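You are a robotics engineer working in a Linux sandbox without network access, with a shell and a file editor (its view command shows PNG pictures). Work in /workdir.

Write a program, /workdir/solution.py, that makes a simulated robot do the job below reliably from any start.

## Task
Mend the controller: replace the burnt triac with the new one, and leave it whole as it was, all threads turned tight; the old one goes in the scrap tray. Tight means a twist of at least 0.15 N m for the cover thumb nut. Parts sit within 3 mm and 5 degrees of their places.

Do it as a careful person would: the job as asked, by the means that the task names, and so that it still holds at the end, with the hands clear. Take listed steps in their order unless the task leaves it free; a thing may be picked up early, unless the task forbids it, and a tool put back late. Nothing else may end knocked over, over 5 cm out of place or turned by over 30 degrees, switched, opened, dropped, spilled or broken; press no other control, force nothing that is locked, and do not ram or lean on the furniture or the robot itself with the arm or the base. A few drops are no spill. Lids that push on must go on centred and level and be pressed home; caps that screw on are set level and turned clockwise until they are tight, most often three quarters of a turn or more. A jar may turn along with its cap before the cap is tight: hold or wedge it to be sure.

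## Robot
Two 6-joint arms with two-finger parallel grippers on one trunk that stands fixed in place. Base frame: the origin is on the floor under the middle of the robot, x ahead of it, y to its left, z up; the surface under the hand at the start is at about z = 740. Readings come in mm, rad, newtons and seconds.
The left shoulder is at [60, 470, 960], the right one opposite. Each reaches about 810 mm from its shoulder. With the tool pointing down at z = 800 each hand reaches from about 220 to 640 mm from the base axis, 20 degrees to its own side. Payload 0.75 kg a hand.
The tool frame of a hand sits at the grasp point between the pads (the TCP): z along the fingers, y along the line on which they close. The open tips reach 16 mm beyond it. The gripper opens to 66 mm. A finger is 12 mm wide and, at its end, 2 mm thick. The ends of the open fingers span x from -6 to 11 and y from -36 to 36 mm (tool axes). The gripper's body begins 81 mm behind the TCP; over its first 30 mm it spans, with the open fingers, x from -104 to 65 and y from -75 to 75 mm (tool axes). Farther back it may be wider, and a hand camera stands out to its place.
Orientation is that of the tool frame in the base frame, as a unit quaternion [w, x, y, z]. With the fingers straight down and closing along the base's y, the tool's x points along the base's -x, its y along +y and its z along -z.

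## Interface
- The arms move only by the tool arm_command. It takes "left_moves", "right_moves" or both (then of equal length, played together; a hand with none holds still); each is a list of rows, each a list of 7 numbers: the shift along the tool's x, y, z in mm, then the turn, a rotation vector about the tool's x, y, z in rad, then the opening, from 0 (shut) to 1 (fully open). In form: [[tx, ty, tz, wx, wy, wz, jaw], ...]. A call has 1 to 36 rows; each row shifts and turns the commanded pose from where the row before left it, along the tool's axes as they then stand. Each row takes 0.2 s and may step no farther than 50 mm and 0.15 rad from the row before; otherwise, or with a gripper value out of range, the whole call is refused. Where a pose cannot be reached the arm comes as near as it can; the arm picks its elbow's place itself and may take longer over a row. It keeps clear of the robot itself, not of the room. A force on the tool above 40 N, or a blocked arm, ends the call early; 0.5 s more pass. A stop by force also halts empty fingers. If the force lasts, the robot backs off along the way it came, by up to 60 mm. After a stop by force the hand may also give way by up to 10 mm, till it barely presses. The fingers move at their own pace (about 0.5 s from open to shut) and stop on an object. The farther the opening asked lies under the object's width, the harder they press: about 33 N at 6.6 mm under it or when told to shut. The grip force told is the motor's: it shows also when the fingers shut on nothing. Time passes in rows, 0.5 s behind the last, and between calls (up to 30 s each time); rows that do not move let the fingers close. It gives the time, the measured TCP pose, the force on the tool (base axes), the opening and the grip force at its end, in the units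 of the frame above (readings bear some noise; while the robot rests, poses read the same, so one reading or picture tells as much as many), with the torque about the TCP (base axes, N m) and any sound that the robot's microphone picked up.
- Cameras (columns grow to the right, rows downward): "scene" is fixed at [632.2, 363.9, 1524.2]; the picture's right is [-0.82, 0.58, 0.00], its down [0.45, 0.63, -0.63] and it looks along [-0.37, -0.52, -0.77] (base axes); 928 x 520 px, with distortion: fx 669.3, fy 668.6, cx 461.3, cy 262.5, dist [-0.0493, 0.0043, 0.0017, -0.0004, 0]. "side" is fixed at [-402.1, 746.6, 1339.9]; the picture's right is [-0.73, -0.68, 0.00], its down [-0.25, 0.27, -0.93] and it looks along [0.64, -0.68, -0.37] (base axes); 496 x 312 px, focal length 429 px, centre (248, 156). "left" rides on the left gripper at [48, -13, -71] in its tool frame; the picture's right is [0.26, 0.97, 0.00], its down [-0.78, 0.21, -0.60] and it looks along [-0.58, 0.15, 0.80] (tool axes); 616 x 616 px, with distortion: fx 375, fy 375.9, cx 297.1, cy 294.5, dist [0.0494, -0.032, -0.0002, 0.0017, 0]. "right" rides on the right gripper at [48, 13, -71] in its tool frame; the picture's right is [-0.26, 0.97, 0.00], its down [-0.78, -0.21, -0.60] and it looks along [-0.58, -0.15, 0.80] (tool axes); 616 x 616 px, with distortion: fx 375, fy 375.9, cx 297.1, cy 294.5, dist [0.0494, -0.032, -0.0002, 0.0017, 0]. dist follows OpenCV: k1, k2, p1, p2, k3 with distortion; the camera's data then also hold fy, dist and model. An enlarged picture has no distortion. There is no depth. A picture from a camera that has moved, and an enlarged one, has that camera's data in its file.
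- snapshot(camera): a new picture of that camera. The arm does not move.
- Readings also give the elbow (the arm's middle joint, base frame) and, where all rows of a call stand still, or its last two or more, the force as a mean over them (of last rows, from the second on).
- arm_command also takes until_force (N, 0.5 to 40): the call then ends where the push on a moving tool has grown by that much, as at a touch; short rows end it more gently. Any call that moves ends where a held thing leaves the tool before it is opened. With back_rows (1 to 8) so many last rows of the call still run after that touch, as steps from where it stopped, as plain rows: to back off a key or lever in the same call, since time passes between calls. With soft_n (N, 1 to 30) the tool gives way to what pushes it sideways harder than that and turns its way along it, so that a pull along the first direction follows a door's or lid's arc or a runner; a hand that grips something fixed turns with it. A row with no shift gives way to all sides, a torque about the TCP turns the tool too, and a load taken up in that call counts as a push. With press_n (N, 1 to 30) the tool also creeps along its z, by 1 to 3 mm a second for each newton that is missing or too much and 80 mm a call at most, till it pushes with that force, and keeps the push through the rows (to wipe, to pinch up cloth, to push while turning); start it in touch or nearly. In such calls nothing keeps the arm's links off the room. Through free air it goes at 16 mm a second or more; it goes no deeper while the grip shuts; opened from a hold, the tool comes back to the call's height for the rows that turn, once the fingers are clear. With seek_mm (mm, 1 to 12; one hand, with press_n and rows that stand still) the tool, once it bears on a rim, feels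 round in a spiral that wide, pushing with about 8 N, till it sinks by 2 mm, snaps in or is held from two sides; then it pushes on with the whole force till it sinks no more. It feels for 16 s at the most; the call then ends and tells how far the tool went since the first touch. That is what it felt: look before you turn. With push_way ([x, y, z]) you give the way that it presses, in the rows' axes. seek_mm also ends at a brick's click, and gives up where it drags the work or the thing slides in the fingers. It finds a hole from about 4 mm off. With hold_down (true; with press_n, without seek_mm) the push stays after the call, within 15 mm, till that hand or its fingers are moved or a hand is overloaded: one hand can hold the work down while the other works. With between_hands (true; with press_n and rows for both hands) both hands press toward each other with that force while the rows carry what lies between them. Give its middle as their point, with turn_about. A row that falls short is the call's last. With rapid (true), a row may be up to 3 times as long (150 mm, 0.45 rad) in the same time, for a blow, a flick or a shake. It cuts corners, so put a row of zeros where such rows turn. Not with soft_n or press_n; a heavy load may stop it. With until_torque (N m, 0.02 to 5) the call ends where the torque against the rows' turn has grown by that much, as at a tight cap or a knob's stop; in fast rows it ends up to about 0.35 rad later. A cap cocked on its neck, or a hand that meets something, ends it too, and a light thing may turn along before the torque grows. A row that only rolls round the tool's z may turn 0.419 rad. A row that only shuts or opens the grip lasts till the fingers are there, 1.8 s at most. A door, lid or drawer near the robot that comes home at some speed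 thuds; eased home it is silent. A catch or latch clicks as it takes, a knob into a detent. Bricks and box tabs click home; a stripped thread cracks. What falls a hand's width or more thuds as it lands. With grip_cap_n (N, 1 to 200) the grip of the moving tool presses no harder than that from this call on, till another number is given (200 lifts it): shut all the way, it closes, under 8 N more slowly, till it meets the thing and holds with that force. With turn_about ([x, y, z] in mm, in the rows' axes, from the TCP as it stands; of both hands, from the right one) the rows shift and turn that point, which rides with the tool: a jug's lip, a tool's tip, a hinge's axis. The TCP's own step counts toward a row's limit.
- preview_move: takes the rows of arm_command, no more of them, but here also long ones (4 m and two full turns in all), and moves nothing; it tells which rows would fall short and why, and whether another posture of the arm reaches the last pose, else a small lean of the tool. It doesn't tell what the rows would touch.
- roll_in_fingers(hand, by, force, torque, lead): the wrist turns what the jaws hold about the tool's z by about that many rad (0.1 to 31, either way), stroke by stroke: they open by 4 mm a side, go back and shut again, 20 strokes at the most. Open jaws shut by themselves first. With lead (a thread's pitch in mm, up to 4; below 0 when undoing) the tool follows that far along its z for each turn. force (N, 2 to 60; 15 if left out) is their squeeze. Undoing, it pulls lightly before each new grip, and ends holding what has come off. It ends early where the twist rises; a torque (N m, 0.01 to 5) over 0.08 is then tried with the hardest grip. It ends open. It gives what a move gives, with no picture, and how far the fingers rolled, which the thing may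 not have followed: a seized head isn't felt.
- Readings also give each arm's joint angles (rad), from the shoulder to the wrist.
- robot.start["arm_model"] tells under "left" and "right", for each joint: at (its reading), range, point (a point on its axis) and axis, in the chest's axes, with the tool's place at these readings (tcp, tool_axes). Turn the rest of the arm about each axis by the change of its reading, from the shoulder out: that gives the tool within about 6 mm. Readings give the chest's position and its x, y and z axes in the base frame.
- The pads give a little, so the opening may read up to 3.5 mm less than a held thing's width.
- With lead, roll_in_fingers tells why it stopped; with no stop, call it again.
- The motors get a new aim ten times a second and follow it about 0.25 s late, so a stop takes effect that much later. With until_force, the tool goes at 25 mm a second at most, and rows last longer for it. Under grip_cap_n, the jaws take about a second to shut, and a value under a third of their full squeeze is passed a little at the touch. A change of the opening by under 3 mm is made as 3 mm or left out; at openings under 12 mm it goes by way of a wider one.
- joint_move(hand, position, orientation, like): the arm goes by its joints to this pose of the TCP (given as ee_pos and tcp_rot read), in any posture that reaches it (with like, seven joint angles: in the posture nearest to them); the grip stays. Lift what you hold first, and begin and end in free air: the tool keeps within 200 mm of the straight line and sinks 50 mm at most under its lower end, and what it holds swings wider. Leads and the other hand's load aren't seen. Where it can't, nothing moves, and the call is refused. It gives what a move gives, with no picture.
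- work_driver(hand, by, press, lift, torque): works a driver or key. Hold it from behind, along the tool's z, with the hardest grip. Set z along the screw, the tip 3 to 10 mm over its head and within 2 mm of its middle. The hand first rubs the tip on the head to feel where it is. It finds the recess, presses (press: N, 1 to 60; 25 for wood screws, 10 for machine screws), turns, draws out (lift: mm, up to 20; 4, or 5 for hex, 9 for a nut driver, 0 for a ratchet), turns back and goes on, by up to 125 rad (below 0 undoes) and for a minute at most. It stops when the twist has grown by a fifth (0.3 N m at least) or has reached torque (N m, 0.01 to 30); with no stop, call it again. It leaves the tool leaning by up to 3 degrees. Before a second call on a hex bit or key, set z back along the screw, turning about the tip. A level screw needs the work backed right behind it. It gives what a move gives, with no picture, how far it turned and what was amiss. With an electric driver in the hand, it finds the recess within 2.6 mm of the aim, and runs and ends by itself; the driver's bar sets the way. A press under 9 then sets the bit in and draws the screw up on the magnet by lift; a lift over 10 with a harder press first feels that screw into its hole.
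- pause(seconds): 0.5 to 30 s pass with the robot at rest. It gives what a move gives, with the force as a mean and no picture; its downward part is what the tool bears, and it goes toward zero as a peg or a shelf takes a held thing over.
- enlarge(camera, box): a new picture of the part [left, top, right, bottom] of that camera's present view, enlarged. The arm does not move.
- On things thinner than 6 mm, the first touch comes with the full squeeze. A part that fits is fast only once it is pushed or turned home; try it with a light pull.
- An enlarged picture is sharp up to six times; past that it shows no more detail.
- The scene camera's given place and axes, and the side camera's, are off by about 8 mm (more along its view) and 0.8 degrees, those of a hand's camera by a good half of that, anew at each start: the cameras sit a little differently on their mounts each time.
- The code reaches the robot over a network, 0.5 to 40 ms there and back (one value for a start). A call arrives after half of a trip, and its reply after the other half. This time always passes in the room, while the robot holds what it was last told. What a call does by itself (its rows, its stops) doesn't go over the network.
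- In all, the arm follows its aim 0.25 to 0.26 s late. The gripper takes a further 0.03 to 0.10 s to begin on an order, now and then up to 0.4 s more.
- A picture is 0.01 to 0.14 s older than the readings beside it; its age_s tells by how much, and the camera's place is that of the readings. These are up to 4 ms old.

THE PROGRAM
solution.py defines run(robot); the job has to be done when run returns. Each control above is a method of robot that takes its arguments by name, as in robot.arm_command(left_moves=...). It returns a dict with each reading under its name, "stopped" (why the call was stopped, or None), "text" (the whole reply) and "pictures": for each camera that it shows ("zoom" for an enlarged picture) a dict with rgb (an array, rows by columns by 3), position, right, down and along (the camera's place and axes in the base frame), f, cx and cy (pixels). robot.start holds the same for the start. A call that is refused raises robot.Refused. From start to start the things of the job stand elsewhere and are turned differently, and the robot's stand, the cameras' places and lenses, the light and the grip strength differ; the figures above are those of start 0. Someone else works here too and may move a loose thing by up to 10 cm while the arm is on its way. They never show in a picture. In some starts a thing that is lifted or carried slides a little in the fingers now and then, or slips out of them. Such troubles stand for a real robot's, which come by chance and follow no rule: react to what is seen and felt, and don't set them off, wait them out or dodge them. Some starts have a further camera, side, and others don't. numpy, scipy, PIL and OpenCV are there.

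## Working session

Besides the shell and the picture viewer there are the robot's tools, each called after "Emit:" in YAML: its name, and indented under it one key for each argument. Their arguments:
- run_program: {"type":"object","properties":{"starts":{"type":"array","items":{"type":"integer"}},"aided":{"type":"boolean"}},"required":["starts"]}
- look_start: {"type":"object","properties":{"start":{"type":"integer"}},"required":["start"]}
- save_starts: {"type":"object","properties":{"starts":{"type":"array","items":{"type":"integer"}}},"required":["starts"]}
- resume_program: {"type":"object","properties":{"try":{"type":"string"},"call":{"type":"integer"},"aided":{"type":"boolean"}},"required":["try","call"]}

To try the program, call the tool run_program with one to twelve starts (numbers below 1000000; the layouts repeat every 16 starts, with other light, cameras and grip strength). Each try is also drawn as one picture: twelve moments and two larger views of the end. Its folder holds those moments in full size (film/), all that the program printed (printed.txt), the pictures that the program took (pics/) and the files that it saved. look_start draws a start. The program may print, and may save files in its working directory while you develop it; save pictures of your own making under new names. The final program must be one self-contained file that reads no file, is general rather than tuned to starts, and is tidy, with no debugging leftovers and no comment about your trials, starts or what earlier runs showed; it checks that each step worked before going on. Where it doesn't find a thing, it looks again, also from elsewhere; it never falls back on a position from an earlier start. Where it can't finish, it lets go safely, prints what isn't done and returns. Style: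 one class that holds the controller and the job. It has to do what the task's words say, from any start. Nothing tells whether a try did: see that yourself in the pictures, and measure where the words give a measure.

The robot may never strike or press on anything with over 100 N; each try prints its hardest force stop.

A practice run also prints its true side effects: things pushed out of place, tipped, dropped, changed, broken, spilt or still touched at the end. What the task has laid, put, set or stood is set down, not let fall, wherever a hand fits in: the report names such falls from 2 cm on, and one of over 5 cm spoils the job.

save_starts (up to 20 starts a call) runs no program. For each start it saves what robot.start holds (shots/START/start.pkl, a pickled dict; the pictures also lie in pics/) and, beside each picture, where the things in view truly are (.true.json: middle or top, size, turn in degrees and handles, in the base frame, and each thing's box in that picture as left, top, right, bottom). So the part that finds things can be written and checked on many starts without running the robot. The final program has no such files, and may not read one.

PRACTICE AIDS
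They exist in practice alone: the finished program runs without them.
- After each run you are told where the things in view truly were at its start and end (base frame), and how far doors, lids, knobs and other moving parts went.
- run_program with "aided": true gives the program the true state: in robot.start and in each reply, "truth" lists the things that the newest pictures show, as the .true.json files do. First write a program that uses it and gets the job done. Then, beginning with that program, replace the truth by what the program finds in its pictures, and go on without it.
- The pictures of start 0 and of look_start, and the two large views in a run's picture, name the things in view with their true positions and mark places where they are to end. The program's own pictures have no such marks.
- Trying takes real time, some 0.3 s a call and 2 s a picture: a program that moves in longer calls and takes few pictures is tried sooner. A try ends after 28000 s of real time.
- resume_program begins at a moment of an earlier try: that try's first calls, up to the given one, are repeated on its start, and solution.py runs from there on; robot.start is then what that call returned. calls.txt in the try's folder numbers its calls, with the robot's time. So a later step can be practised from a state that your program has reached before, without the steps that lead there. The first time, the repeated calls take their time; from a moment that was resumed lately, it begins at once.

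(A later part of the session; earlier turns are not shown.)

```bash
cd /workdir && cat src/head.py src/geo.py src/view.py
```

```text
"""Replace the burnt triac of the controller and put the controller together again."""
from types import SimpleNamespace

import cv2
import numpy as np
from scipy.optimize import least_squares
from scipy.spatial.transform import Rotation


# ---------------------------------------------------------------- geometry

UP = np.array([0.0, 0.0, 1.0])


def rot(vec):
    """Rotation matrix of a rotation vector."""
    return cv2.Rodrigues(np.asarray(vec, float))[0]


def rotvec(R):
    return Rotation.from_matrix(R).as_rotvec()


def pose(p=(0, 0, 0), R=np.eye(3)):
    T = np.eye(4)
    T[:3, :3], T[:3, 3] = R, p
    return T


def twist(x):
    """Pose from a shift and a rotation vector."""
    return pose(x[:3], rot(x[3:6]))


def inverse(T):
    return pose(-T[:3, :3].T @ T[:3, 3], T[:3, :3].T)


def apply(T, points):
    return np.asarray(points, float) @ T[:3, :3].T + T[:3, 3]


def unit(v):
    v = np.asarray(v, float)
    return v / (np.linalg.norm(v, axis=-1, keepdims=True) + 1e-12)


def wrap(angle, period=2 * np.pi):
    return (angle + period / 2) % period - period / 2


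def flat(p, yaw=0.0):
    """Upright pose at p."""
    return pose(p, rot(UP * yaw))


def yaw_of(T):
    return np.arctan2(T[1, 0] - T[0, 1], T[0, 0] + T[1, 1])


def tilt_of(T):
    return np.arccos(np.clip(T[2, 2], -1, 1))


def square_up(T):
    return pose(T[:3, 3], Rotation.from_matrix(T[:3, :3]).as_matrix())


# ---------------------------------------------------------------- pictures

def make_view(picture):
    """One picture with its lens. Pixel centres lie on whole numbers."""
    rgb = np.ascontiguousarray(picture['rgb'])
    image = cv2.GaussianBlur(rgb.astype(np.float32), (0, 0), 0.8)
    told = square_up(pose(picture['position'], np.c_[picture['right'], picture['down'], picture['along']]))
    return SimpleNamespace(
        rgb=rgb, image=image, log=np.log(image + 10), size=np.array(rgb.shape[1::-1]),
        f=np.array([picture['f'], picture.get('fy', picture['f'])], float),
        c=np.array([picture['cx'], picture['cy']], float) - 0.5,
        dist=np.array(picture.get('dist', np.zeros(5)), float),
        told=told, pose=told, hidden=np.zeros(rgb.shape[:2], np.uint8), slopes={})


def project(view, points):
    """Pixels of points given in the camera's frame."""
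    z = np.maximum(points[..., 2], 1.0)
    x, y = points[..., 0] / z, points[..., 1] / z
    r = np.minimum(x * x + y * y, 2.0)
    k1, k2, p1, p2, k3 = view.dist
    g = 1 + r * (k1 + r * (k2 + r * k3))
    return np.stack([x * g + 2 * p1 * x * y + p2 * (r + 2 * x * x),
                     y * g + p1 * (r + 2 * y * y) + 2 * p2 * x * y], -1) * view.f + view.c


def pixels(view, points):
    """Pixels of points given in the base frame."""
    return project(view, apply(inverse(view.pose), points))


def rays(view, uv):
    K = np.array([[view.f[0], 0, view.c[0]], [0, view.f[1], view.c[1]], [0, 0, 1]])
    xy = cv2.undistortPoints(np.array(uv, float).reshape(-1, 1, 2), K, view.dist).reshape(-1, 2)
    return np.c_[xy, np.ones(len(xy))]


def on_level(view, uv, z):
    """Where the rays of these pixels meet the height z."""
    d, o = rays(view, uv) @ view.pose[:3, :3].T, view.pose[:3, 3]
    return o + d * ((z - o[2]) / np.minimum(d[:, 2], -1e-3))[:, None]


def in_sight(view, uv, margin=3):
    inside = ((uv >= margin) & (uv < view.size - margin)).all(-1)
    q = np.clip(np.round(uv), 0, view.size - 1).astype(int)
    return inside & (view.hidden[q[..., 1], q[..., 0]] == 0)


def hull_mask(view, points, grow=0):
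    """Mask of the convex hull of points given in the camera's frame."""
    mask = np.zeros_like(view.hidden)
    hull = cv2.convexHull(np.clip(np.round(project(view, points)), -20000, 20000).astype(np.int32))
    cv2.fillConvexPoly(mask, hull, 1)
    if grow:
        cv2.polylines(mask, [hull], True, 1, 2 * grow)
    return mask


def slope(view, tone):
    """Smoothed gradient of a mix of the logarithmic colour channels."""
    key = tuple(tone)
    if key not in view.slopes:
        mix = cv2.GaussianBlur(view.log @ np.array(tone, np.float32), (0, 0), 1.6)
        view.slopes[key] = np.stack([cv2.Sobel(mix, -1, 1, 0), cv2.Sobel(mix, -1, 0, 1)], -1) / 8
    return view.slopes[key]


# An outline is an array with a row for each edge point: its place, the edge's
# direction, a direction into the surface that the edge bounds, and the tone:
# the mix of colour channels that is higher on that surface than beside it.
BRIGHT = (0.33, 0.34, 0.33)
DARK = (-0.33, -0.34, -0.33)
YELLOW = (0.7, 0.3, -1.0)
BLUE = (-0.5, -0.5, 1.0)
GREEN = (-1.0, 1.0, 0.0)
RED = (1.0, -1.0, 0.0)
ANY = (0.0, 0.0, 0.0)


def edge_rows(places, along, inward, tone):
    places = np.asarray(places, float)
    return np.hstack([places] + [np.broadcast_to(v, places.shape) for v in (unit(along), unit(inward), tone)])


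def line(a, b, inner, tone, step=2.0, trim=1.0):
    """Straight edge from a to b; inner is any point of the surface that it bounds."""
    a, b = np.array(a, float), np.array(b, float)
    length = np.linalg.norm(b - a)
    along = (b - a) / length
    inward = np.array(inner, float) - a
    steps = np.linspace(trim, length - trim, max(2, int(length / step)))
    return edge_rows(a + steps[:, None] * along, along, inward - along * (inward @ along), tone)


def polygon(corners, tone, step=2.0, trim=1.0):
    middle = np.mean(corners, axis=0)
    return np.vstack([line(a, b, middle, tone, step, trim) for a, b in zip(corners, np.roll(corners, -1, 0))])


def circle(centre, radius, tone, count=32):
    a = np.arange(count) * 2 * np.pi / count
    out = np.c_[np.cos(a), np.sin(a), 0 * a]
    return edge_rows(centre + radius * out, np.cross(UP, out), -out, tone)


def rectangle(x, y, z):
    return np.array([[-x, -y, z], [x, -y, z], [x, y, z], [-x, y, z]], float)


def image_edges(view, rows, T):
    """Pixels and inward normals of an outline whose pose in the camera is T."""
    uv = project(view, apply(T, rows[:, :3]))
    along = unit(project(view, apply(T, rows[:, :3] + 0.1 * rows[:, 3:6])) - uv)
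    inward = project(view, apply(T, rows[:, :3] + 0.1 * rows[:, 6:9])) - uv
    normal = along[:, ::-1] * [1, -1]
    return uv, normal * np.where((normal * inward).sum(1) < 0, -1, 1)[:, None]


def nearest_edges(view, uv, normal, tones, reach):
    """Search along each normal for an edge of the expected tone: offsets, and which were found."""
    s = np.arange(-reach - 1.5, reach + 1.6, 0.5)
    line_points = uv[:, None] + s[None, :, None] * normal[:, None]
    profile = 0
    for side in (-1, 0, 1):
        grid = (line_points + side * (normal[:, ::-1] * [1, -1])[:, None]).astype(np.float32)
        profile = profile + cv2.remap(view.image, grid[..., 0], grid[..., 1], cv2.INTER_LINEAR,
                                      borderMode=cv2.BORDER_REPLICATE) / 3
    change = profile[:, 2:] - profile[:, :-2]
    strength = np.linalg.norm(change, axis=2)
    relative = change / (profile[:, 1:-1] + 10)
    toned = np.where(np.abs(tones).sum(1)[:, None] > 0, (relative * tones[:, None]).sum(2),
                     np.abs(relative).max(2))
    peak = (strength[:, 1:-1] >= strength[:, 2:]) & (strength[:, 1:-1] > strength[:, :-2])
    peak &= (toned[:, 1:-1] > 0.018) & (strength[:, 1:-1] > 1.8)
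    score = peak * np.minimum(toned[:, 1:-1], 0.12) * np.exp(-(s[2:-2] / reach) ** 2)
    best, rows = score.argmax(1) + 1, np.arange(len(uv))
    a, b, c = strength[rows, best - 1], strength[rows, best], strength[rows, best + 1]
    offset = s[best + 1] + 0.25 * (a - c) / np.minimum(a - 2 * b + c, -1e-6)
    found = score.max(1) > 0
    return np.where(found, offset, 0), found


def best_shifts(view, rows, T, reach, count=2):
    """Image shifts, with scores, at which the outline best meets edges of its tones."""
    rows = rows[np.abs(rows[:, 9:]).sum(1) > 0]
    rows = rows[::max(1, len(rows) // 110)]
    uv, normal = image_edges(view, rows, T)
    steps = np.arange(-(reach // 2), reach // 2 + 1) * 2
    u = np.round(uv[:, 0]).astype(int)[:, None, None] + steps[None, None, :]
    v = np.round(uv[:, 1]).astype(int)[:, None, None] + steps[None, :, None]
    inside = (u > 0) & (u < view.size[0]) & (v > 0) & (v < view.size[1])
    index = np.clip(v, 0, view.size[1] - 1) * view.size[0] + np.clip(u, 0, view.size[0] - 1)
    inside &= view.hidden.ravel()[index] == 0
    total = np.zeros(index.shape[1:], np.float32)
    for tone in np.unique(rows[:, 9:], axis=0):
        k = (rows[:, 9:] == tone).all(1)
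        g = slope(view, tone).reshape(-1, 2).take(index[k], axis=0)
        nx, ny = normal[k].astype(np.float32).T[:, :, None, None]
        across, along = g[..., 0] * nx + g[..., 1] * ny, g[..., 0] * ny - g[..., 1] * nx
        total += (np.clip(across - 1.5 * np.abs(along), 0, 0.05) * inside[k]).sum(0)
    peaks = np.where(total == cv2.dilate(total, np.ones((5, 5))), total, 0).ravel()
    return [(peaks[k] / (0.05 * len(rows)), np.array([steps[k % len(steps)], steps[k // len(steps)]]))
            for k in np.argsort(-peaks)[:count]]


def fit_outlines(parts, x, prior, reaches=(6, 4, 3, 2, 2)):
    """Fit the parameters x so that outlines lie on the pictures' edges.

    parts: (view, shape, place) with shape(eye) the outline as seen from the eye, in the
    thing's own frame, and place(x) the thing's pose in that camera. prior(x): further
    residuals, in units of their spread. Gives x, and for each part the share of its
    points in sight that lie on an edge and the share of its points that are in sight.
    """
    x = np.array(x, float)
    for reach in reaches:
        matches = []
        for view, shape, place in parts:
            T = place(x)
            rows = shape(inverse(T)[:3, 3])
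            uv, normal = image_edges(view, rows, T)
            offset, found = nearest_edges(view, uv, normal, rows[:, 9:], reach)
            seen = in_sight(view, uv)
            matches.append((rows[:, :3], uv + offset[:, None] * normal, normal, found & seen, seen))

        def residuals(x):
            return np.concatenate([((project(view, apply(place(x), m[0])) - m[1]) * m[2]).sum(1)
                                   for (view, _, place), m in zip(parts, matches)] + [prior(x)])

        found = np.concatenate([m[3] for m in matches])
        r = residuals(x)
        J = np.array([(residuals(x + step) - r) / 1e-4 for step in np.eye(len(x)) * 1e-4]).T
        dx = np.zeros(len(x))
        for spread in (0.6, 0.4, 0.3, 0.25):
            left = (r + J @ dx)[:len(found)]
            w = np.r_[found / (1 + (left / (spread * reach)) ** 2) ** 2 / (0.5 * reach) ** 2,
                      np.ones(len(r) - len(found))]
            dx = -np.linalg.solve(J.T @ (J * w[:, None]) + 1e-9 * np.eye(len(x)), J.T @ (w * r))
        x = x + dx
    good = np.split(found & (np.abs(r + J @ dx)[:len(found)] < 0.9), np.cumsum([len(m[3]) for m in matches])[:-1])
    return x, [(g.sum() / max(m[4].sum(), 1), m[4].mean()) for g, m in zip(good, matches)]
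```

```bash
cd /workdir && cat src/shapes.py src/arm.py
```

```text
# ---------------------------------------------------------------- the things, in mm
# Frames are upright. The controller's: origin on the mat under its middle, x from its
# labelled front to its back, y along it and away from the knob's end.

COVER_TOP = 44.2
COVER_HALF = (29.0, 78.0)
COVER_THICK = 9.5
STUDS = (-66.0, 66.0)
SHAFT = -26.0
NUT_RADIUS, NUT_HEIGHT = 12.0, 13.0
KNOB_RADIUS, KNOB_HEIGHT, KNOB_FOOT = 17.0, 18.6, 46.0
MAT_HALF = (104.8, 274.5)
STRIPS = ((62.0, -114.8), (62.0, -214.6))      # middles, in the mat's frame
STRIP_TOP = 12.0
TIP = 16.0                                     # fingertips, along the tool's z
FULL_OPENING = 66.0


def finger_corners(side, opening):
    """Front and back of the tip's inner edge, the tip's outer front corner, and two edge directions."""
    def placed(p):
        return np.array(p) * [1, side, 1] + [0, side * opening / 2, 0]
    return (placed([8.57, -0.18, TIP]), placed([-1.3, -0.18, TIP]), placed([8.57, 1.76, TIP]),
            np.array([0.2, 0.434 * side, -1]), np.array([-0.353, 0.097 * side, -1]))


def finger_outline(side, opening):
    front, back, outer, front_way, back_way = finger_corners(side, opening)
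    return np.vstack([line(front, back, back + 9 * back_way, DARK, 0.6, 0.8),
                      line(outer, outer + 26 * front_way, back, DARK, 1, 0.8),
                      line(back, back + 26 * back_way, front, DARK, 1, 0.8)])


def finger_hull(side, opening):
    front, back, outer, front_way, back_way = finger_corners(side, opening)
    return np.array([front, back, outer, outer + 72 * front_way, back + 72 * back_way,
                     front + 72 * np.array([0.2, 0.097 * side, -1])])


def mat_outline(eye):
    parts = [polygon(rectangle(*MAT_HALF, 0), GREEN, 5)]
    parts += [polygon(rectangle(29.8, 4.9, STRIP_TOP) + [x, y, 0], BRIGHT, 3, 1.5) for x, y in STRIPS]
    return np.vstack(parts)


def cover_outline(eye):
    """The cover, in the controller's frame."""
    top = rectangle(*COVER_HALF, COVER_TOP)
    sign = [[-1.9, 8.4, COVER_TOP], [-1.9, 35.5, COVER_TOP], [15.7, 21.95, COVER_TOP]]
    parts = [polygon(top, BRIGHT, 1.8), polygon(sign, YELLOW, 1.0)]
    for a, b in zip(top, np.roll(top, -1, 0)):
        out = unit(np.cross(b - a, UP))
        if unit(eye - (a + b) / 2) @ out > 0.25:
            parts.append(line(a - COVER_THICK * UP, b - COVER_THICK * UP, a, ANY, 3))
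    return np.vstack(parts)


def round_outline(eye, radius, top_radius, height, tone):
    """Silhouette of an upright drum with a broken top edge, standing on its origin."""
    towards = unit(eye * [1, 1, 0] + 1e-6)
    distance = np.hypot(*eye[:2])
    limit = radius / max(distance, radius)
    top, foot = circle(height * UP, top_radius, tone, 56), circle(0 * UP, radius, tone, 56)
    parts = [top[-top[:, 6:9] @ towards < limit - 0.1], foot[-foot[:, 6:9] @ towards > limit + 0.1]]
    if limit < 0.8:
        for side in (-1, 1):
            p = radius * (limit * towards + side * np.sqrt(1 - limit ** 2) * np.cross(UP, towards))
            parts.append(line(p, p + height * UP, 0 * UP, tone, 1.5, 2))
    return np.vstack(parts)


def nut_outline(eye):
    return np.vstack([round_outline(eye, 11.7, 11.5, NUT_HEIGHT, YELLOW),
                      circle(NUT_HEIGHT * UP, 3.85, DARK, 20)])


def knob_outline(eye):
    return round_outline(eye, 16.8, 15.8, KNOB_HEIGHT, DARK)


def moved(shape, T):
    """The shape of a thing that stands at T, as a shape in the outer frame."""
    def outline(eye):
        rows = shape(apply(inverse(T), eye))
        return np.hstack([apply(T, rows[:, :3]), rows[:, 3:6] @ T[:3, :3].T, rows[:, 6:9] @ T[:3, :3].T, rows[:, 9:]])
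    return outline


def closed_outline(eye):
    """The controller with its cover, nuts and knob."""
    parts = [cover_outline(eye), moved(knob_outline, pose([0, SHAFT, KNOB_FOOT]))(eye)[::2]]
    return np.vstack(parts + [moved(nut_outline, pose([0, y, COVER_TOP]))(eye)[::3] for y in STUDS])


def locate(view, shape, guess, spread, reach=24, turns=(0,), scales=(1,), middle=(0, 0, 0)):
    """Pose of a thing near a guessed one (base frame), how well it fits, and how much of it is in sight.

    spread: how far the guess may be off, along and about the thing's own axes (mm, rad).
    """
    T = inverse(view.pose) @ guess
    spread = np.array(spread, float)
    starts = []
    for turn in turns:
        for scale in scales:
            S = T @ pose(middle) @ flat(0 * UP, turn) @ pose(-np.array(middle))
            S[:3, 3] += (scale - 1) * apply(S, middle)
            starts += [(score, shift, S) for score, shift in best_shifts(view, shape(inverse(S)[:3, 3]), S, reach)]
    starts.sort(key=lambda s: -s[0])
    best = None
    for score, shift, S in starts[:3]:
        if best and score < 0.75 * starts[0][0]:
            break
        centre = apply(S, middle)
        uv = project(view, centre)
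        before, after = unit(rays(view, [uv, uv + shift]))
        S = pose((after - before) * np.linalg.norm(centre)) @ S
        offset = inverse(T) @ S
        x, (seen,) = fit_outlines([(view, shape, lambda x: T @ twist(x))],
                                  np.r_[offset[:3, 3], rotvec(offset[:3, :3])], lambda x: x / spread)
        if best is None or seen[0] * seen[1] > best.fit * best.seen:
            best = SimpleNamespace(pose=guess @ twist(x), fit=seen[0], seen=seen[1])
    return best


def colours(view):
    """Green-over-red, green-over-blue and brightness (all logarithmic), balanced on the mat; and the mat."""
    a, b = view.log[..., 1] - view.log[..., 0], view.log[..., 1] - view.log[..., 2]
    light = view.log[..., 1]
    greenish = cv2.erode(((a > 0.11) & (b > 0.0) & (b < 0.5) & (light > 3.9)).astype(np.uint8), np.ones((5, 5))) > 0
    if greenish.sum() > 300:
        greenish &= a > np.percentile(a[greenish], 85) - 0.12
        a, b = a - np.median(a[greenish]) + 0.3, b - np.median(b[greenish]) + 0.22
        light = light - np.median(light[greenish])
    else:
        light = light - 4.7
    return a, b, light, (a > 0.17) & (a < 0.5) & (b > 0.08) & (b < 0.38) & (light > -0.9)


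def blobs(mask, least=20, clean=3):
    """Pixels (u, v) of each connected patch of a mask, the largest first."""
    mask = cv2.morphologyEx(mask.astype(np.uint8), cv2.MORPH_OPEN, np.ones((clean, clean)))
    count, labels, stats, _ = cv2.connectedComponentsWithStats(mask)
    order = [k for k in np.argsort(-stats[:, 4]) if k and stats[k, 4] >= least]
    return [np.argwhere(labels == k)[:, ::-1].astype(float) for k in order[:12]]


def footprint(points):
    """Middle, short side, long side and the yaw of the short side, of the least box round points."""
    (x, y), (w, h), angle = cv2.minAreaRect(points[:, :2].astype(np.float32))
    return np.array([x, y]), min(w, h), max(w, h), np.radians(angle) + (np.pi / 2 if w > h else 0)


# ---------------------------------------------------------------- arm model

DOWN = np.diag([-1.0, 1.0, -1.0])
WRIST_REACH = 599.0                             # shoulder to wrist, with the elbow still bent
SERVO_BAND = np.array([4.3, 12.5, 5.5, 2.2, 3.0, 6.5]) / 1000      # friction, as joint lag in rad
SERVO_STIFFNESS = np.array([150.0, 265.0, 227.0, 20.0, 100.0, 10.0])  # N m per rad


def make_arm(side, start):
    model = start['arm_model'][side]
    chest = square_up(pose(start['chest position'], np.array(start['chest axes']).T))
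    used = [k for k, (low, high) in enumerate(model['range']) if high > low]
    arm = SimpleNamespace(
        side=side, used=used, zero=np.array(model['at'])[used], limits=np.array(model['range'])[used],
        points=apply(chest, np.array(model['point'])[used]),
        axes=unit(np.array(model['axis'])[used] @ chest[:3, :3].T),
        tool=square_up(chest @ pose(model['tcp'], np.array(model['tool_axes']).T)),
        errors=np.zeros(12), jaw=1.0, synced=False, held=None,
        servo=np.c_[np.zeros(6), SERVO_BAND],
        doubt=np.array([np.diag([0.005, 0.3 * band]) ** 2 for band in SERVO_BAND]))
    take_readings(arm, start)
    arm.aim = arm.read.copy()
    arm.lens = make_view(start['pictures'][side])
    arm.told_mount = inverse(arm.read) @ arm.lens.told
    arm.mount = arm.told_mount
    return arm


def take_readings(arm, reply):
    arm.q = np.array(reply[arm.side + '_joint angles'])[arm.used]
    arm.read = pose(reply[arm.side + '_ee_pos'], chain(arm, arm.q)[0][:3, :3])
    arm.opening = reply[arm.side + '_grip_width']
    arm.force = np.array(reply[arm.side + '_contact_force'])
    arm.moment = np.array(reply[arm.side + '_moment'])


def chain(arm, q):
    """Tool pose, joint axes and points on them, at these joint angles."""
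    R, t = np.eye(3), np.zeros(3)
    axes, points = np.empty((6, 3)), np.empty((6, 3))
    for k in range(6):
        axes[k], points[k] = R @ arm.axes[k], R @ arm.points[k] + t
        turn = rot(arm.axes[k] * (q[k] - arm.zero[k]))
        t = t + R @ (arm.points[k] - turn @ arm.points[k])
        R = R @ turn
    return pose(t, R) @ arm.tool, axes, points


def jacobian(arm, q):
    T, axes, points = chain(arm, q)
    return np.vstack([np.cross(axes, T[:3, 3] - points).T, axes.T])


def true_pose(arm, q, errors=None):
    """Where the tool is at these readings, given the joints' offsets and the shoulder's misplacement."""
    errors = arm.errors if errors is None else errors
    return pose(arm.points[1]) @ twist(errors[6:]) @ pose(-arm.points[1]) @ chain(arm, q + errors[:6])[0]


def corrected(arm, read):
    """The true pose that goes with a read pose near the present one."""
    return true_pose(arm, arm.q) @ inverse(chain(arm, arm.q)[0]) @ read


def pose_gap(A, B):
    """Shift and turn (base axes) from pose A to pose B."""
    return np.r_[B[:3, 3] - A[:3, 3], rotvec(B[:3, :3] @ A[:3, :3].T)]


def solve(arm, T, q):
    """Readings at which the tool is truly at T, or as near as the arm gets."""
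    q = np.array(q, float)
    weight = np.array([1, 1, 1, 100, 100, 100.0])
    low, high = arm.limits[:, 0] + 0.03, arm.limits[:, 1] - 0.03
    low[2] = 0.36
    for _ in range(40):
        J = jacobian(arm, q + arm.errors[:6]) * weight[:, None]
        gap = pose_gap(true_pose(arm, q), T) * weight
        step = np.linalg.solve(J.T @ J + 2 * np.eye(6), J.T @ gap)
        stuck = ((q <= low) & (step < 0)) | ((q >= high) & (step > 0))
        if stuck.any():
            J[:, stuck] = 0
            step = np.linalg.solve(J.T @ J + 2 * np.eye(6), J.T @ gap)
        q = np.clip(q + step * min(1, 0.25 / max(np.abs(step).max(), 1e-9)), low, high)
        if np.abs(step).max() < 1e-4:
            break
    return q


def sag(arm, q):
    """How far the joints come to rest beyond their aim, under the arm's own weight."""
    T, _, points = chain(arm, q)
    shoulder, elbow = points[1], points[2]
    hand = 0.75 * points[4] + 0.25 * T[:3, 3]
    out = unit((points[4] - shoulder) * [1, 1, 0])
    weight = np.array([0, 0.036 * (hand - shoulder) @ out + 0.018 * (elbow - shoulder) @ out,
                       0.044 * (hand - elbow) @ out, 0, -2, 0]) / 1000
    return weight + arm.servo[:, 0]


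def learn_servo(arm, lag, ways):
    """Update each joint's resting offset and friction from its lag after a move through free air."""
    for k in np.flatnonzero(np.abs(ways) > 0.99):
        h = np.array([1.0, -ways[k]])
        doubt = arm.doubt[k] + np.diag([0.0008, 0.0002]) ** 2
        gain = doubt @ h / (h @ doubt @ h + 0.003 ** 2)
        arm.servo[k] += gain * np.clip(lag[k], -0.015, 0.015)
        arm.servo[k, 1] = np.clip(arm.servo[k, 1], 0.3 * SERVO_BAND[k], 2.5 * SERVO_BAND[k])
        arm.doubt[k] = doubt - np.outer(gain, h @ doubt)


def within_reach(arm, T, pivot=None, spare=0.0):
    """The pose T, leaned outward about a point as far as it takes for the arm to reach it."""
    pivot = T[:3, 3] if pivot is None else pivot
    shoulder = arm.points[1] + arm.errors[6:9]
    wrist = apply(inverse(arm.tool), arm.points[4])
    axis = unit(np.cross((T[:3, 3] - shoulder) * [1, 1, 0], UP))
    for lean in np.arange(0, 1.0, 0.005):
        leaned = pose(pivot, rot(axis * lean)) @ pose(-pivot) @ T
        if np.linalg.norm(apply(leaned, wrist) - shoulder) <= WRIST_REACH - spare:
            break
    return leaned


def tool_at(p, yaw=0.0, lean=(0, 0, 0)):
    """Tool pose with the fingers down, turned by yaw, then leaned by a rotation vector."""
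    return pose(p, rot(lean) @ rot(UP * yaw) @ DOWN)
```

```bash
cd /workdir && cat src/job.py src/devtail.py e5.py dev.py
```

```text
class Trouble(Exception):
    """A step could not be done."""


class Mender:
    """Replaces the controller's triac."""

    def __init__(self, robot):
        self.robot = robot
        self.left, self.right = (make_arm(side, robot.start) for side in ('left', 'right'))
        self.reply = robot.start
        self.level = 751.0          # height of the mat, until it is measured
        self.box = None             # the controller's pose
        self.mat = None

    # ------------------------------------------------------------ moving

    def call(self, name, **arguments):
        reply = getattr(self.robot, name)(**arguments)
        if 'left_ee_pos' in reply:
            self.reply = reply
            take_readings(self.left, reply)
            take_readings(self.right, reply)
        return reply

    def tool(self, arm):
        return corrected(arm, arm.read)

    def play(self, arm, aims, jaws=None, **options):
        """Send the arm's aim through these poses. Gives why it was stopped, or None."""
        rows, poses = [], []
        last = arm.aim
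        for aim, jaw in zip(aims, jaws or [arm.jaw] * len(aims)):
            step = inverse(last) @ aim
            turn = rotvec(step[:3, :3])
            count = int(max(np.linalg.norm(step[:3, 3]) / 49.5, np.linalg.norm(turn) / 0.148)) + 1
            for k in range(1, count + 1):
                between = last @ pose(step[:3, 3] * k / count, rot(turn * k / count))
                shift = inverse(poses[-1] if poses else arm.aim) @ between
                rows.append([float(v) for v in (*shift[:3, 3], *(turn / count), jaw)])
                poses.append(between)
            last = aim
        for k in range(0, len(rows), 36):
            reply = self.call('arm_command', **{arm.side + '_moves': rows[k:k + 36]}, **options)
            arm.aim, arm.jaw = square_up(poses[k:k + 36][-1]), rows[k:k + 36][-1][6]
            if reply['stopped']:
                self.lose_aim(arm)
                return reply['stopped']
        return None

    def lose_aim(self, arm):
        """The robot has changed the arm's aim by itself: estimate it from the readings."""
        arm.aim, arm.synced = chain(arm, arm.q - sag(arm, arm.q))[0], False

    def sync(self, arm):
        """Set the arm's aim to a known pose close to where the arm is. Only in free air."""
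        if not arm.synced:
            aim = chain(arm, arm.q - sag(arm, arm.q))[0]
            x, y, z, w = Rotation.from_matrix(aim[:3, :3]).as_quat()
            self.call('joint_move', hand=arm.side, position=[float(v) for v in aim[:3, 3]],
                      orientation=[float(v) for v in (w, x, y, z)])
            arm.aim, arm.synced = aim, True

    def aim_for(self, arm, q, ways, push=None):
        """The aim that holds the joints at q, moving these ways against friction and pushing with a force (N)."""
        q_aim = q - sag(arm, q) + arm.servo[:, 1] * ways
        if push is not None:
            q_aim = q_aim + jacobian(arm, q)[:3].T @ push / 1000 / SERVO_STIFFNESS
        return chain(arm, q_aim)[0]

    def move(self, arm, *goals, step=35.0, turn=0.125, opening=None, free=True, **options):
        """Take the tool along straight lines through true poses, with sag and friction allowed for."""
        if opening is not None:
            arm.jaw = float(np.clip(opening / FULL_OPENING, 0, 1))
        q, last, ways, aims = arm.q, self.tool(arm), np.zeros(6), []
        for goal in goals:
            gap = pose_gap(last, goal)
            count = int(max(np.linalg.norm(gap[:3]) / step, np.linalg.norm(gap[3:]) / turn)) + 1
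            for k in range(1, count + 1):
                T = pose(last[:3, 3] + gap[:3] * k / count, rot(gap[3:] * k / count) @ last[:3, :3])
                before, q = q, solve(arm, within_reach(arm, T, spare=-2), q)
                ways = np.clip(ways + (q - before) / 0.002, -1, 1)
                aims.append(self.aim_for(arm, q, ways))
            last = goal
        stopped = self.play(arm, aims, **options)
        if free and not stopped:
            learn_servo(arm, arm.q - q, ways)
        return stopped

    def grip(self, arm, opening, **options):
        arm.jaw = float(np.clip(opening / FULL_OPENING, 0, 1))
        self.play(arm, [arm.aim], **options)

    # ------------------------------------------------------------ looking

    def look(self, arm, around=None, width=None):
        """A picture from the hand, enlarged about a point of the base frame if one is given."""
        if around is None:
            view = arm.lens = make_view(self.call('snapshot', camera=arm.side)['pictures'][arm.side])
        else:
            point = apply(inverse(self.tool(arm) @ arm.mount), around)
            half = np.clip(0.5 * width / point[2] * arm.lens.f[0], 55, arm.lens.size.min() / 2)
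            middle = np.clip(project(arm.lens, point), half, arm.lens.size - half)
            box = [int(v) for v in (*(middle - half), *(middle + half))]
            view = make_view(self.call('enlarge', camera=arm.side, box=box)['pictures']['zoom'])
        view.tool = corrected(arm, view.told @ inverse(arm.told_mount))
        view.pose = view.tool @ arm.mount
        view.opening = arm.opening
        self.hide_fingers(arm, view)
        return view

    def hide_fingers(self, arm, view):
        view.hidden = sum(hull_mask(view, apply(inverse(arm.mount), finger_hull(side, view.opening)), 5)
                          for side in (-1, 1))

    def calibrate_camera(self, arm):
        """Find how the camera sits on the hand, from the fingertips at two openings."""
        views = []
        for opening in (40, FULL_OPENING):
            self.grip(arm, opening)
            views.append(self.look(arm, apply(self.tool(arm), [4, 0, TIP]), 105))
            views[-1].hidden = 0 * views[-1].hidden
        fingers = [(view, finger_outline(side, view.opening)) for view in views for side in (-1, 1)]
        mount = arm.told_mount
        for reach in (90, 30):
            tips = [(view, rows[8, :3], project(view, apply(inverse(mount), rows[8, :3]))
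                     + best_shifts(view, rows, inverse(mount), reach)[0][1]) for view, rows in fingers]
            shift = least_squares(lambda x: np.concatenate([
                project(view, apply(inverse(pose(x) @ mount), tip)) - uv for view, tip, uv in tips]),
                np.zeros(3), loss='soft_l1', f_scale=3).x
            mount = pose(shift) @ mount

        def seat(x):
            return pose(arm.told_mount[:3, 3] + x[:3], rot(x[3:]) @ arm.told_mount[:3, :3])

        parts = [(view, lambda eye, rows=rows: rows, lambda x: inverse(seat(x))) for view, rows in fingers]
        x, seen = fit_outlines(parts, np.r_[mount[:3, 3] - arm.told_mount[:3, 3], 0, 0, 0],
                               lambda x: x / [2, 2, 2, 0.003, 0.003, 0.003], (12, 8, 5, 3, 2, 2))
        log('camera', arm.side, x[:3], x[3:] * 1000, np.array(seen)[:, 0])
        if min(fit for fit, _ in seen) < 0.5:
            return False
        arm.mount = seat(x)
        return True

    def spot_controller(self, view):
        """Poses of the closed controller and of the mat in a wide view, or None."""
        a, b, light, green = colours(view)
        patches = blobs(green & (view.hidden == 0), 400)
        if not patches:
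            return None
        hull = np.zeros_like(view.hidden)
        cv2.fillConvexPoly(hull, cv2.convexHull(np.vstack(patches[:3]).astype(np.int32)), 1)
        hull = cv2.dilate(hull, np.ones((25, 25)))
        best = None
        for patch in blobs((hull > 0) & (a > -0.16) & (a < 0.1) & (b < 0.36) & (light > 0.2), 200)[:4]:
            middle, short, long, yaw = footprint(on_level(view, patch, self.level + COVER_TOP))
            if not (35 < short < 110 and 100 < long < 210):
                continue
            for heading in (yaw, yaw + np.pi):
                found = locate(view, closed_outline, flat([*middle, self.level], heading), [30, 30, 30, .04, .04, .1],
                               24, (-0.06, 0, 0.06), (0.94, 1, 1.06), COVER_TOP * UP)
                log('cover', found.fit, found.seen, found.pose[:3, 3], yaw_of(found.pose))
                if found.seen > 0.7 and found.fit > 0.5 and (best is None or found.fit > best.fit):
                    best = found
        return best and best.pose

    def see_workplace(self, view, rough):
        """Fit the closed controller and the mat together. Gives the controller's pose as this view has it."""
        found = locate(view, closed_outline, self.box, [12, 12, 12, .03, .03, .05], 50 if rough else 24,
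                       (-0.05, 0, 0.05) if rough else (0,), (0.95, 1, 1.05) if rough else (1,), COVER_TOP * UP)
        if found.fit < 0.5 or found.seen < 0.5:
            return None
        T = inverse(view.pose) @ found.pose
        mat = inverse(self.box) @ self.mat
        parts = [(view, closed_outline, lambda x: T @ twist(x)),
                 (view, mat_outline, lambda x: T @ twist(x) @ mat @ flat([x[6], x[7], 0], x[8]))]
        x, seen = fit_outlines(parts, np.zeros(9), lambda x: x / [9, 9, 9, .05, .05, .05, .3, .3, .002],
                               (10, 6, 4, 3, 2, 2))
        log('workplace', np.ravel(seen), x[6:])
        return found.pose @ twist(x) if seen[0][0] > 0.5 else None

    def calibrate_arm(self, arm, stations, fix_box):
        """Look at the controller from several poses, and fit the arm's reading errors to what is seen."""
        sightings = []
        for k, (offset, distance, yaw, lean) in enumerate(stations):
            T = tool_at(apply(self.box, np.add(offset, COVER_TOP * UP)), yaw + yaw_of(self.box), lean)
            self.move(arm, within_reach(arm, T @ pose(-distance * UP), spare=15))
            view = self.look(arm)
            box = self.see_workplace(view, len(sightings) < 2)
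            if box is None:
                continue
            read = view.told @ inverse(arm.told_mount)
            sightings.append((arm.q, inverse(chain(arm, arm.q)[0]) @ read, inverse(box) @ view.tool))
            start = self.box

            def box_at(x):
                return start if fix_box else flat(start[:3, 3] + x[12:15], yaw_of(start) + x[15])

            def residuals(x):
                gaps = [pose_gap(true_pose(arm, q, x[:12]) @ rest, box_at(x) @ tool) for q, rest, tool in sightings]
                spread = np.r_[.012, .015, .015, .035, .025, .025, 6, 6, 6, .008, .008, .004, 50, 50, 30, .1]
                return np.r_[(np.array(gaps) / [.7, .7, .7, .005, .005, .006]).ravel(), x / spread]

            fit = least_squares(residuals, np.r_[arm.errors, np.zeros(4)], method='lm')
            arm.errors, box = fit.x[:12], box_at(fit.x)
            self.mat, self.box, self.level = box @ inverse(self.box) @ self.mat, box, box[2, 3]
        log('arm', arm.side, len(sightings), arm.errors * [*[1000] * 6, 1, 1, 1, 1000, 1000, 1000],
            'rms', fit.fun[:-16].reshape(-1, 6).std(0), 'box', self.box[:3, 3], yaw_of(self.box))
        if len(sightings) < 4:
            raise Trouble('the %s camera does not find the controller' % arm.side)

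    def survey(self):
        right, left = self.right, self.left
        for arm, sign in ((left, 1), (right, -1)):
            self.sync(arm)
            self.move(arm, tool_at([330, 200 if sign > 0 else -90, 1000]))
            if not self.calibrate_camera(arm):
                raise Trouble('camera')
        view = self.look(right)
        self.box = self.spot_controller(view)
        self.box = flat([*self.box[:2, 3], self.level], yaw_of(self.box))
        self.mat = self.box @ pose([-44.8, 0, 0])
        self.calibrate_arm(right, [((-20, -10, 0), 190, 0, (0, 0, 0)), ((-30, -60, 0), 130, -0.9, (0, 0, 0)),
                                   ((-10, 20, 0), 90, 0, (0.1, -0.1, 0)), ((-70, -40, 0), 120, 0.2, (0, -0.4, 0)),
                                   ((-40, 0, 0), 120, 1.2, (0.35, 0, 0)), ((0, -30, 0), 90, 1.5, (0, 0, 0)),
                                   ((-40, -70, 0), 130, 0.5, (-0.15, 0.1, 0))], False)
        self.move(right, tool_at([330, -260, 1000]))
        self.calibrate_arm(left, [((-30, 30, 0), 190, 0, (-0.2, -0.1, 0)), ((-70, 60, 0), 130, -0.6, (0, 0, 0)),
                                  ((-10, 40, 0), 110, 0.2, (-0.6, 0, 0)), ((-30, 30, 0), 110, -1.3, (-0.5, -0.2, 0)),
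                                  ((-60, 30, 0), 120, -0.2, (-0.1, -0.4, 0))], True)
        self.move(left, tool_at([330, 230, 1000]))


import pickle, base64, traceback, copy, time as _time
np.set_printoptions(precision=2, suppress=True, linewidth=200)
NCALL = [0]
def log(*a):
    print('[%d]' % NCALL[0], *[('%.3f' % x if isinstance(x, float) else x) for x in a], flush=True)
_call = Mender.call
def _counted(self, name, **kw):
    NCALL[0] += 1
    try:
        r = _call(self, name, **kw)
    except self.robot.Refused:
        NCALL[0] -= 1; raise
    for t in r.get('truth') or []:
        TRUTH.setdefault(t['name'], []).append(t)
    return r
TRUTH = {}
Mender.call = _counted
_look = Mender.look
def _logged_look(self, arm, *a, **k):
    v = _look(self, arm, *a, **k)
    NV[0] += 1
    pickle.dump(dict(n=NCALL[0], side=arm.side, pose=v.pose, tool=v.tool, told=v.told, mount=arm.mount, opening=v.opening, box=self.box, mat=self.mat, level=self.level), open('views.pkl', 'ab'))
    return v
NV = [0]
Mender.look = _logged_look
def checkpoint(m, name):
    d = {k: v for k, v in m.__dict__.items() if k not in ('robot', 'reply')}
    for s in ('left', 'right'):
        d[s] = copy.copy(d[s]); L = d[s].lens; d[s].lens = SimpleNamespace(f=L.f, c=L.c, dist=L.dist, size=L.size)
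    pickle.dump((NCALL[0], d), open('ck_%s.pkl' % name, 'wb')); log('CHECKPOINT', name, 't', m.reply['time_s'])
def restore(robot, blob):
    m = Mender.__new__(Mender); NCALL[0], d = pickle.loads(base64.b64decode(blob)); m.__dict__.update(d); m.robot = robot; m.reply = robot.start
    return m
def show(m, arm, tag=''):
    T = m.tool(arm)
    log(tag, arm.side[0], 'p', T[:3, 3], 'rot', np.degrees(rotvec(T[:3, :3] @ DOWN)), 'F', arm.force, 'M', arm.moment, 'w', arm.opening, m.reply.get(arm.side + '_grip_force'), m.reply['stopped'] or '', m.reply.get('sound', ''))
def run(robot):
    m = Mender(robot)
    m.survey()
    log(m.right.servo.T * 1000, m.left.servo.T * 1000)
    checkpoint(m, 'survey')
import os
os.environ.setdefault('OMP_NUM_THREADS','1');os.environ.setdefault('OPENBLAS_NUM_THREADS','1')
from types import SimpleNamespace
import numpy as np, cv2, json, glob, pickle, sys, time, itertools
from scipy.spatial.transform import Rotation
from scipy.optimize import least_squares
np.set_printoptions(precision=2,suppress=True,linewidth=190)
for _f in ['geo','view','shapes','arm','job']:
    if os.path.exists(f'/workdir/src/{_f}.py'): exec(compile(open(f'/workdir/src/{_f}.py').read(),f'/workdir/src/{_f}.py','exec'))
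def load(fn):
    p=json.load(open(fn[:-4]+'.json')); p['rgb']=cv2.imread(fn)[...,::-1].copy(); return make_view(p)
def overlay(v,items,sc=1,crop=None):
    im=cv2.resize(v.rgb[...,::-1],None,fx=sc,fy=sc,interpolation=cv2.INTER_CUBIC)
    for uv,col in items:
        for p in uv:
            if abs(p).max()<5000: cv2.circle(im,tuple(np.round(((p+.5)*sc-.5)*16).astype(int).tolist()),14,col,-1,cv2.LINE_AA,4)
    if crop is not None: im=im[int(crop[1]*sc):int(crop[3]*sc),int(crop[0]*sc):int(crop[2]*sc)]
    return im
def grid(ims,cols,fn='view/a.png'):
    h=max(i.shape[0] for i in ims);w=max(i.shape[1] for i in ims)
    ims=[np.pad(i,((0,h-i.shape[0]),(0,w-i.shape[1]),(0,0))) for i in ims]
    while len(ims)%cols: ims.append(ims[0]*0)
    cv2.imwrite(fn,np.vstack([np.hstack(ims[k:k+cols]) for k in range(0,len(ims),cols)]))
def log(*a): print(*[('%.3f' % x if isinstance(x, float) else x) for x in a])
def views(run):
    """pictures of a dev run with the poses that the program gave them: {call: view}"""
    meta=[];f=open(run+'/views.pkl','rb')
    while True:
        try: meta.append(pickle.load(f))
        except EOFError: break
    fs=[x for x in sorted(glob.glob(run+'/pics/*.json'),key=lambda x:int(x.split('/')[-1].split('_')[0])) if 'true' not in x and '/000_' not in x]
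    js=[(x,np.array(json.load(open(x))['position']),json.load(open(x))['f']) for x in fs];out={};k=0
    for m in meta:
        while k<len(js) and abs(js[k][1]-m['told'][:3,3]).max()>0.01:k+=1
        if k==len(js):break
        m['file']=js[k][0][:-5]+'.png';k+=1;out[m['n']]=m
    return out
def getview(m):
    v=load(m['file']);v.pose=m['pose'];v.tool=m['tool'];v.opening=m['opening'];v.meta=m
    Mender.hide_fingers(None,SimpleNamespace(mount=m['mount']),v);return v
```

```bash
cd /workdir && ls runs runs/008_start0 runs/008_start0/pics && cat runs/008_start0/printed.txt && cat shots/0/pics/000_scene.true.json
```

```text
runs:
002_start1
003_start0
004_start0
005_start0
005_start1
005_start14
005_start6
006_start0
006_start6
007_start0
008_start0

runs/008_start0:
calls.txt
ck_survey.pkl
film
film.png
pics
printed.txt
solution.py
views.pkl

runs/008_start0/pics:
000_left.json
000_left.png
000_right.json
000_right.png
000_scene.json
000_scene.png
000_side.json
000_side.png
004_zoom.json
004_zoom.png
006_zoom.json
006_zoom.png
011_zoom.json
011_zoom.png
013_zoom.json
013_zoom.png
014_right.json
014_right.png
016_right.json
016_right.png
019_right.json
019_right.png
021_right.json
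021_right.png
023_right.json
023_right.png
026_right.json
026_right.png
028_right.json
028_right.png
030_right.json
030_right.png
034_left.json
034_left.png
036_left.json
036_left.png
039_left.json
039_left.png
041_left.json
041_left.png
044_left.json
044_left.png
[6] camera left [-5.05 -0.93  3.79] [ 3.69  3.47 -3.09] [1.   0.99 1.   0.98]
[12] camera right [-2.8   2.06 -0.64] [0.22 0.36 3.4 ] [1.   0.96 1.   1.  ]
[13] cover 0.903 0.989 [436.7  -96.25 745.77] 0.013
[13] cover 0.674 0.985 [436.65 -96.28 745.82] -3.130
[15] workplace [0.9  1.   1.   0.49] [-0.2   0.08 -0.  ]
[19] workplace [0.87 0.89 1.   0.2 ] [-0.24  0.06  0.  ]
[21] workplace [0.84 0.77 0.76 0.39] [-0.13  0.07 -0.  ]
[23] workplace [0.88 1.   0.85 0.32] [-0.24  0.01  0.  ]
[25] workplace [0.89 0.96 0.88 0.31] [-0.19  0.02  0.  ]
[27] workplace [0.93 0.63 1.   0.4 ] [-0.13  0.09 -0.  ]
[27] arm right 6 [  0.09  -3.71 -28.71 -22.04  10.34  26.06  -0.01  -0.     0.02  -7.59   6.66   0.01] rms [2.08 1.7  0.85 0.89 1.32 0.97] box [450.72 -98.85 755.03] -0.009
[30] workplace [0.91 1.   1.   0.49] [-0.08 -0.05  0.  ]
[32] workplace [0.88 0.93 0.52 0.25] [ 0.01 -0.03  0.  ]
[34] workplace [0.87 0.94 0.77 0.37] [0.01 0.07 0.  ]
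[36] workplace [0.88 1.   0.6  0.55] [-0.02 -0.   -0.  ]
[38] workplace [0.86 0.79 0.52 0.18] [-0.12  0.02  0.  ]
[38] arm left 5 [  3.01 -12.65  -5.87  -4.8   13.53 -17.02   7.54  -1.45  -3.11   3.41   1.57  -0.33] rms [0.69 1.38 0.62 1.18 0.89 1.81] box [450.72 -98.85 755.03] -0.009
[39] [[-1.07  0.35 -3.41  1.87 -0.83 -1.05]
 [ 3.65 13.43  9.71  2.81  3.04  6.93]] [[-0.45 -2.69 -3.54 -1.82  4.72  2.63]
 [ 3.85 15.15 10.61  3.02  4.13  4.9 ]]
[39] CHECKPOINT survey t 38.500
{"time_s": 0.0, "things": [{"name": "cream cover", "centre": [444.0, -97.0, 790.0], "size": [156.0, 58.0, 10.0], "yaw": -90.0, "tilt": 0, "foot_top_z": [785.0, 795.0], "box": [329, 271, 430, 379]}, {"name": "triac", "centre": [312.0, 59.0, 759.0], "size": [30.0, 16.0, 23.0], "yaw": 140.0, "tilt": 90, "foot_top_z": [751.0, 767.0], "box": [520, 356, 545, 379]}, {"name": "cover thumb nut", "centre": [444.0, -31.0, 801.0], "size": [24.0, 24.0, 13.0], "yaw": -90.0, "tilt": 0, "foot_top_z": [795.0, 808.0], "box": [395, 342, 415, 363]}, {"name": "cover thumb nut", "centre": [444.0, -163.0, 801.0], "size": [24.0, 24.0, 13.0], "yaw": -90.0, "tilt": 0, "foot_top_z": [795.0, 808.0], "box": [342, 273, 361, 292]}, {"name": "black controller knob", "centre": [444.0, -123.0, 807.0], "size": [34.0, 34.0, 19.0], "yaw": -90.0, "tilt": 0, "foot_top_z": [797.0, 816.0], "box": [353, 287, 381, 315]}, {"name": "scrap tray", "top": [412.0, 108.0, 755.0], "size": [94.0, 74.0], "yaw": -8.0}, {"name": "scrap tray", "centre": [412.0, 108.0, 760.0], "size": [100.0, 80.0, 18.0], "yaw": -8.0, "tilt": 0, "foot_top_z": [751.0, 769.0], "box": [442, 394, 544, 487]}, {"name": "controller housing", "centre": [444.0, -97.0, 781.0], "size": [170.0, 58.0, 60.0], "yaw": -90.0, "tilt": 0, "foot_top_z": [751.0, 811.0], "box": [332, 282, 430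, 389]}, {"name": "green project board", "centre": [399.0, -97.0, 751.0], "size": [560.0, 220.0, 23.0], "yaw": -90.0, "tilt": 0, "foot_top_z": [740.0, 763.0], "box": [252, 175, 611, 533]}, {"name": "controller leaflet", "centre": [648.0, -118.0, 873.0], "size": [420.0, 193.0, 265.0], "yaw": -90.0, "tilt": 0, "foot_top_z": [740.0, 1005.0], "box": [49, 183, 386, 533]}]}
```

View /workdir/start0/pics/000_scene.png

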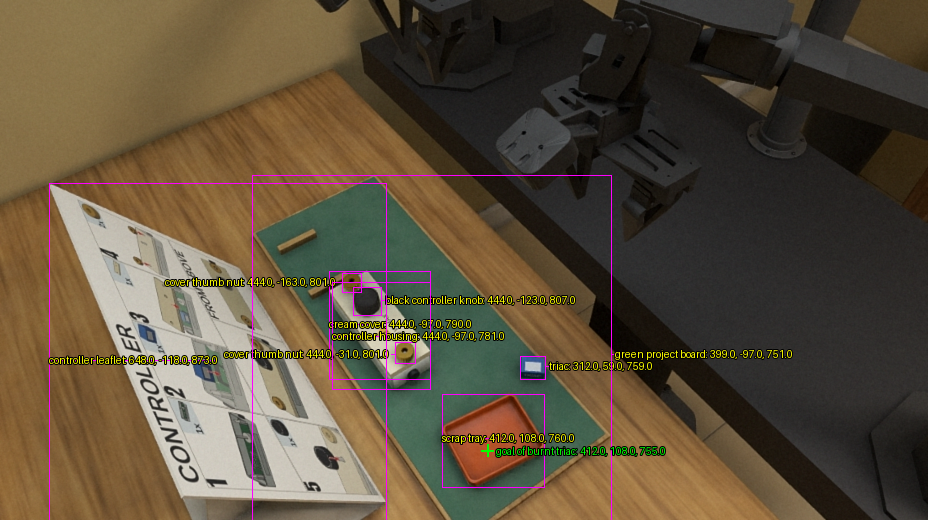

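```bash
cd /workdir && cat e4.py | head -60; head -50 runs/007_start0/printed.txt | cut -c1-220
```

```text
def run(robot):
    e=Ex(robot); h='right'
    K=Kin(robot.start['arm_model'][h])
    def q(): return np.array(e.last[h+'_joint angles'])[[0,1,3,4,5,6]]
    e.go(h,(420,-110,900),DOWN)
    p=np.array([430,-100,890.])
    r=e.keep('jm',robot.joint_move(hand=h,position=list(p),orientation=[0,0,1,0])); e.cmd[h]=(p,DOWN)
    q0=K.ik(p,DOWN,q())
    def play(qs,tag):
        rows=[];p0,R0=e.cmd[h]
        for qq in qs:
            p1,R1=K.fk(qq);rows.append([*map(float,R0.T@(p1-p0)),*map(float,Rot.from_matrix(R0.T@R1).as_rotvec()),1]);p0,R0=p1,R1
        e.cmd[h]=(p0,R0);e.keep(tag,robot.arm_command(right_moves=rows));e.log[-1]['qc']=qs[-1];e.log[-1]['qr']=[q()]
        d=e.log[-1]
        for k in range(3): e.keep('pause',robot.pause(seconds=.5));d['qr'].append(q())
    rng=np.random.default_rng(0)
    for k in range(8): play([q0+[0,0,0,0,0.01*(k if k<4 else 6-k),0]],'j4')
    qp=q0
    for mode in('step','ramp','dither','ramp2'):
        for k in range(20):
            qq=q0+rng.uniform(-1,1,6)*[.02,.04,.04,.03,.03,.04]
            if mode=='step':qs=[(qq+qp)/2,qq]
            if mode=='ramp':qs=list(np.linspace(qp,qq,7)[1:])
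            if mode=='ramp2':qs=list(np.linspace(qp,qq,21)[1:])
            if mode=='dither':qs=[(qq+qp)/2,qq]+[qq+(-1)**i*(1-i/12)*np.array([.009,.026,.018,.008,.012,.014]) for i in range(13)]
            play(qs,mode);qp=qq
    e.save()
```

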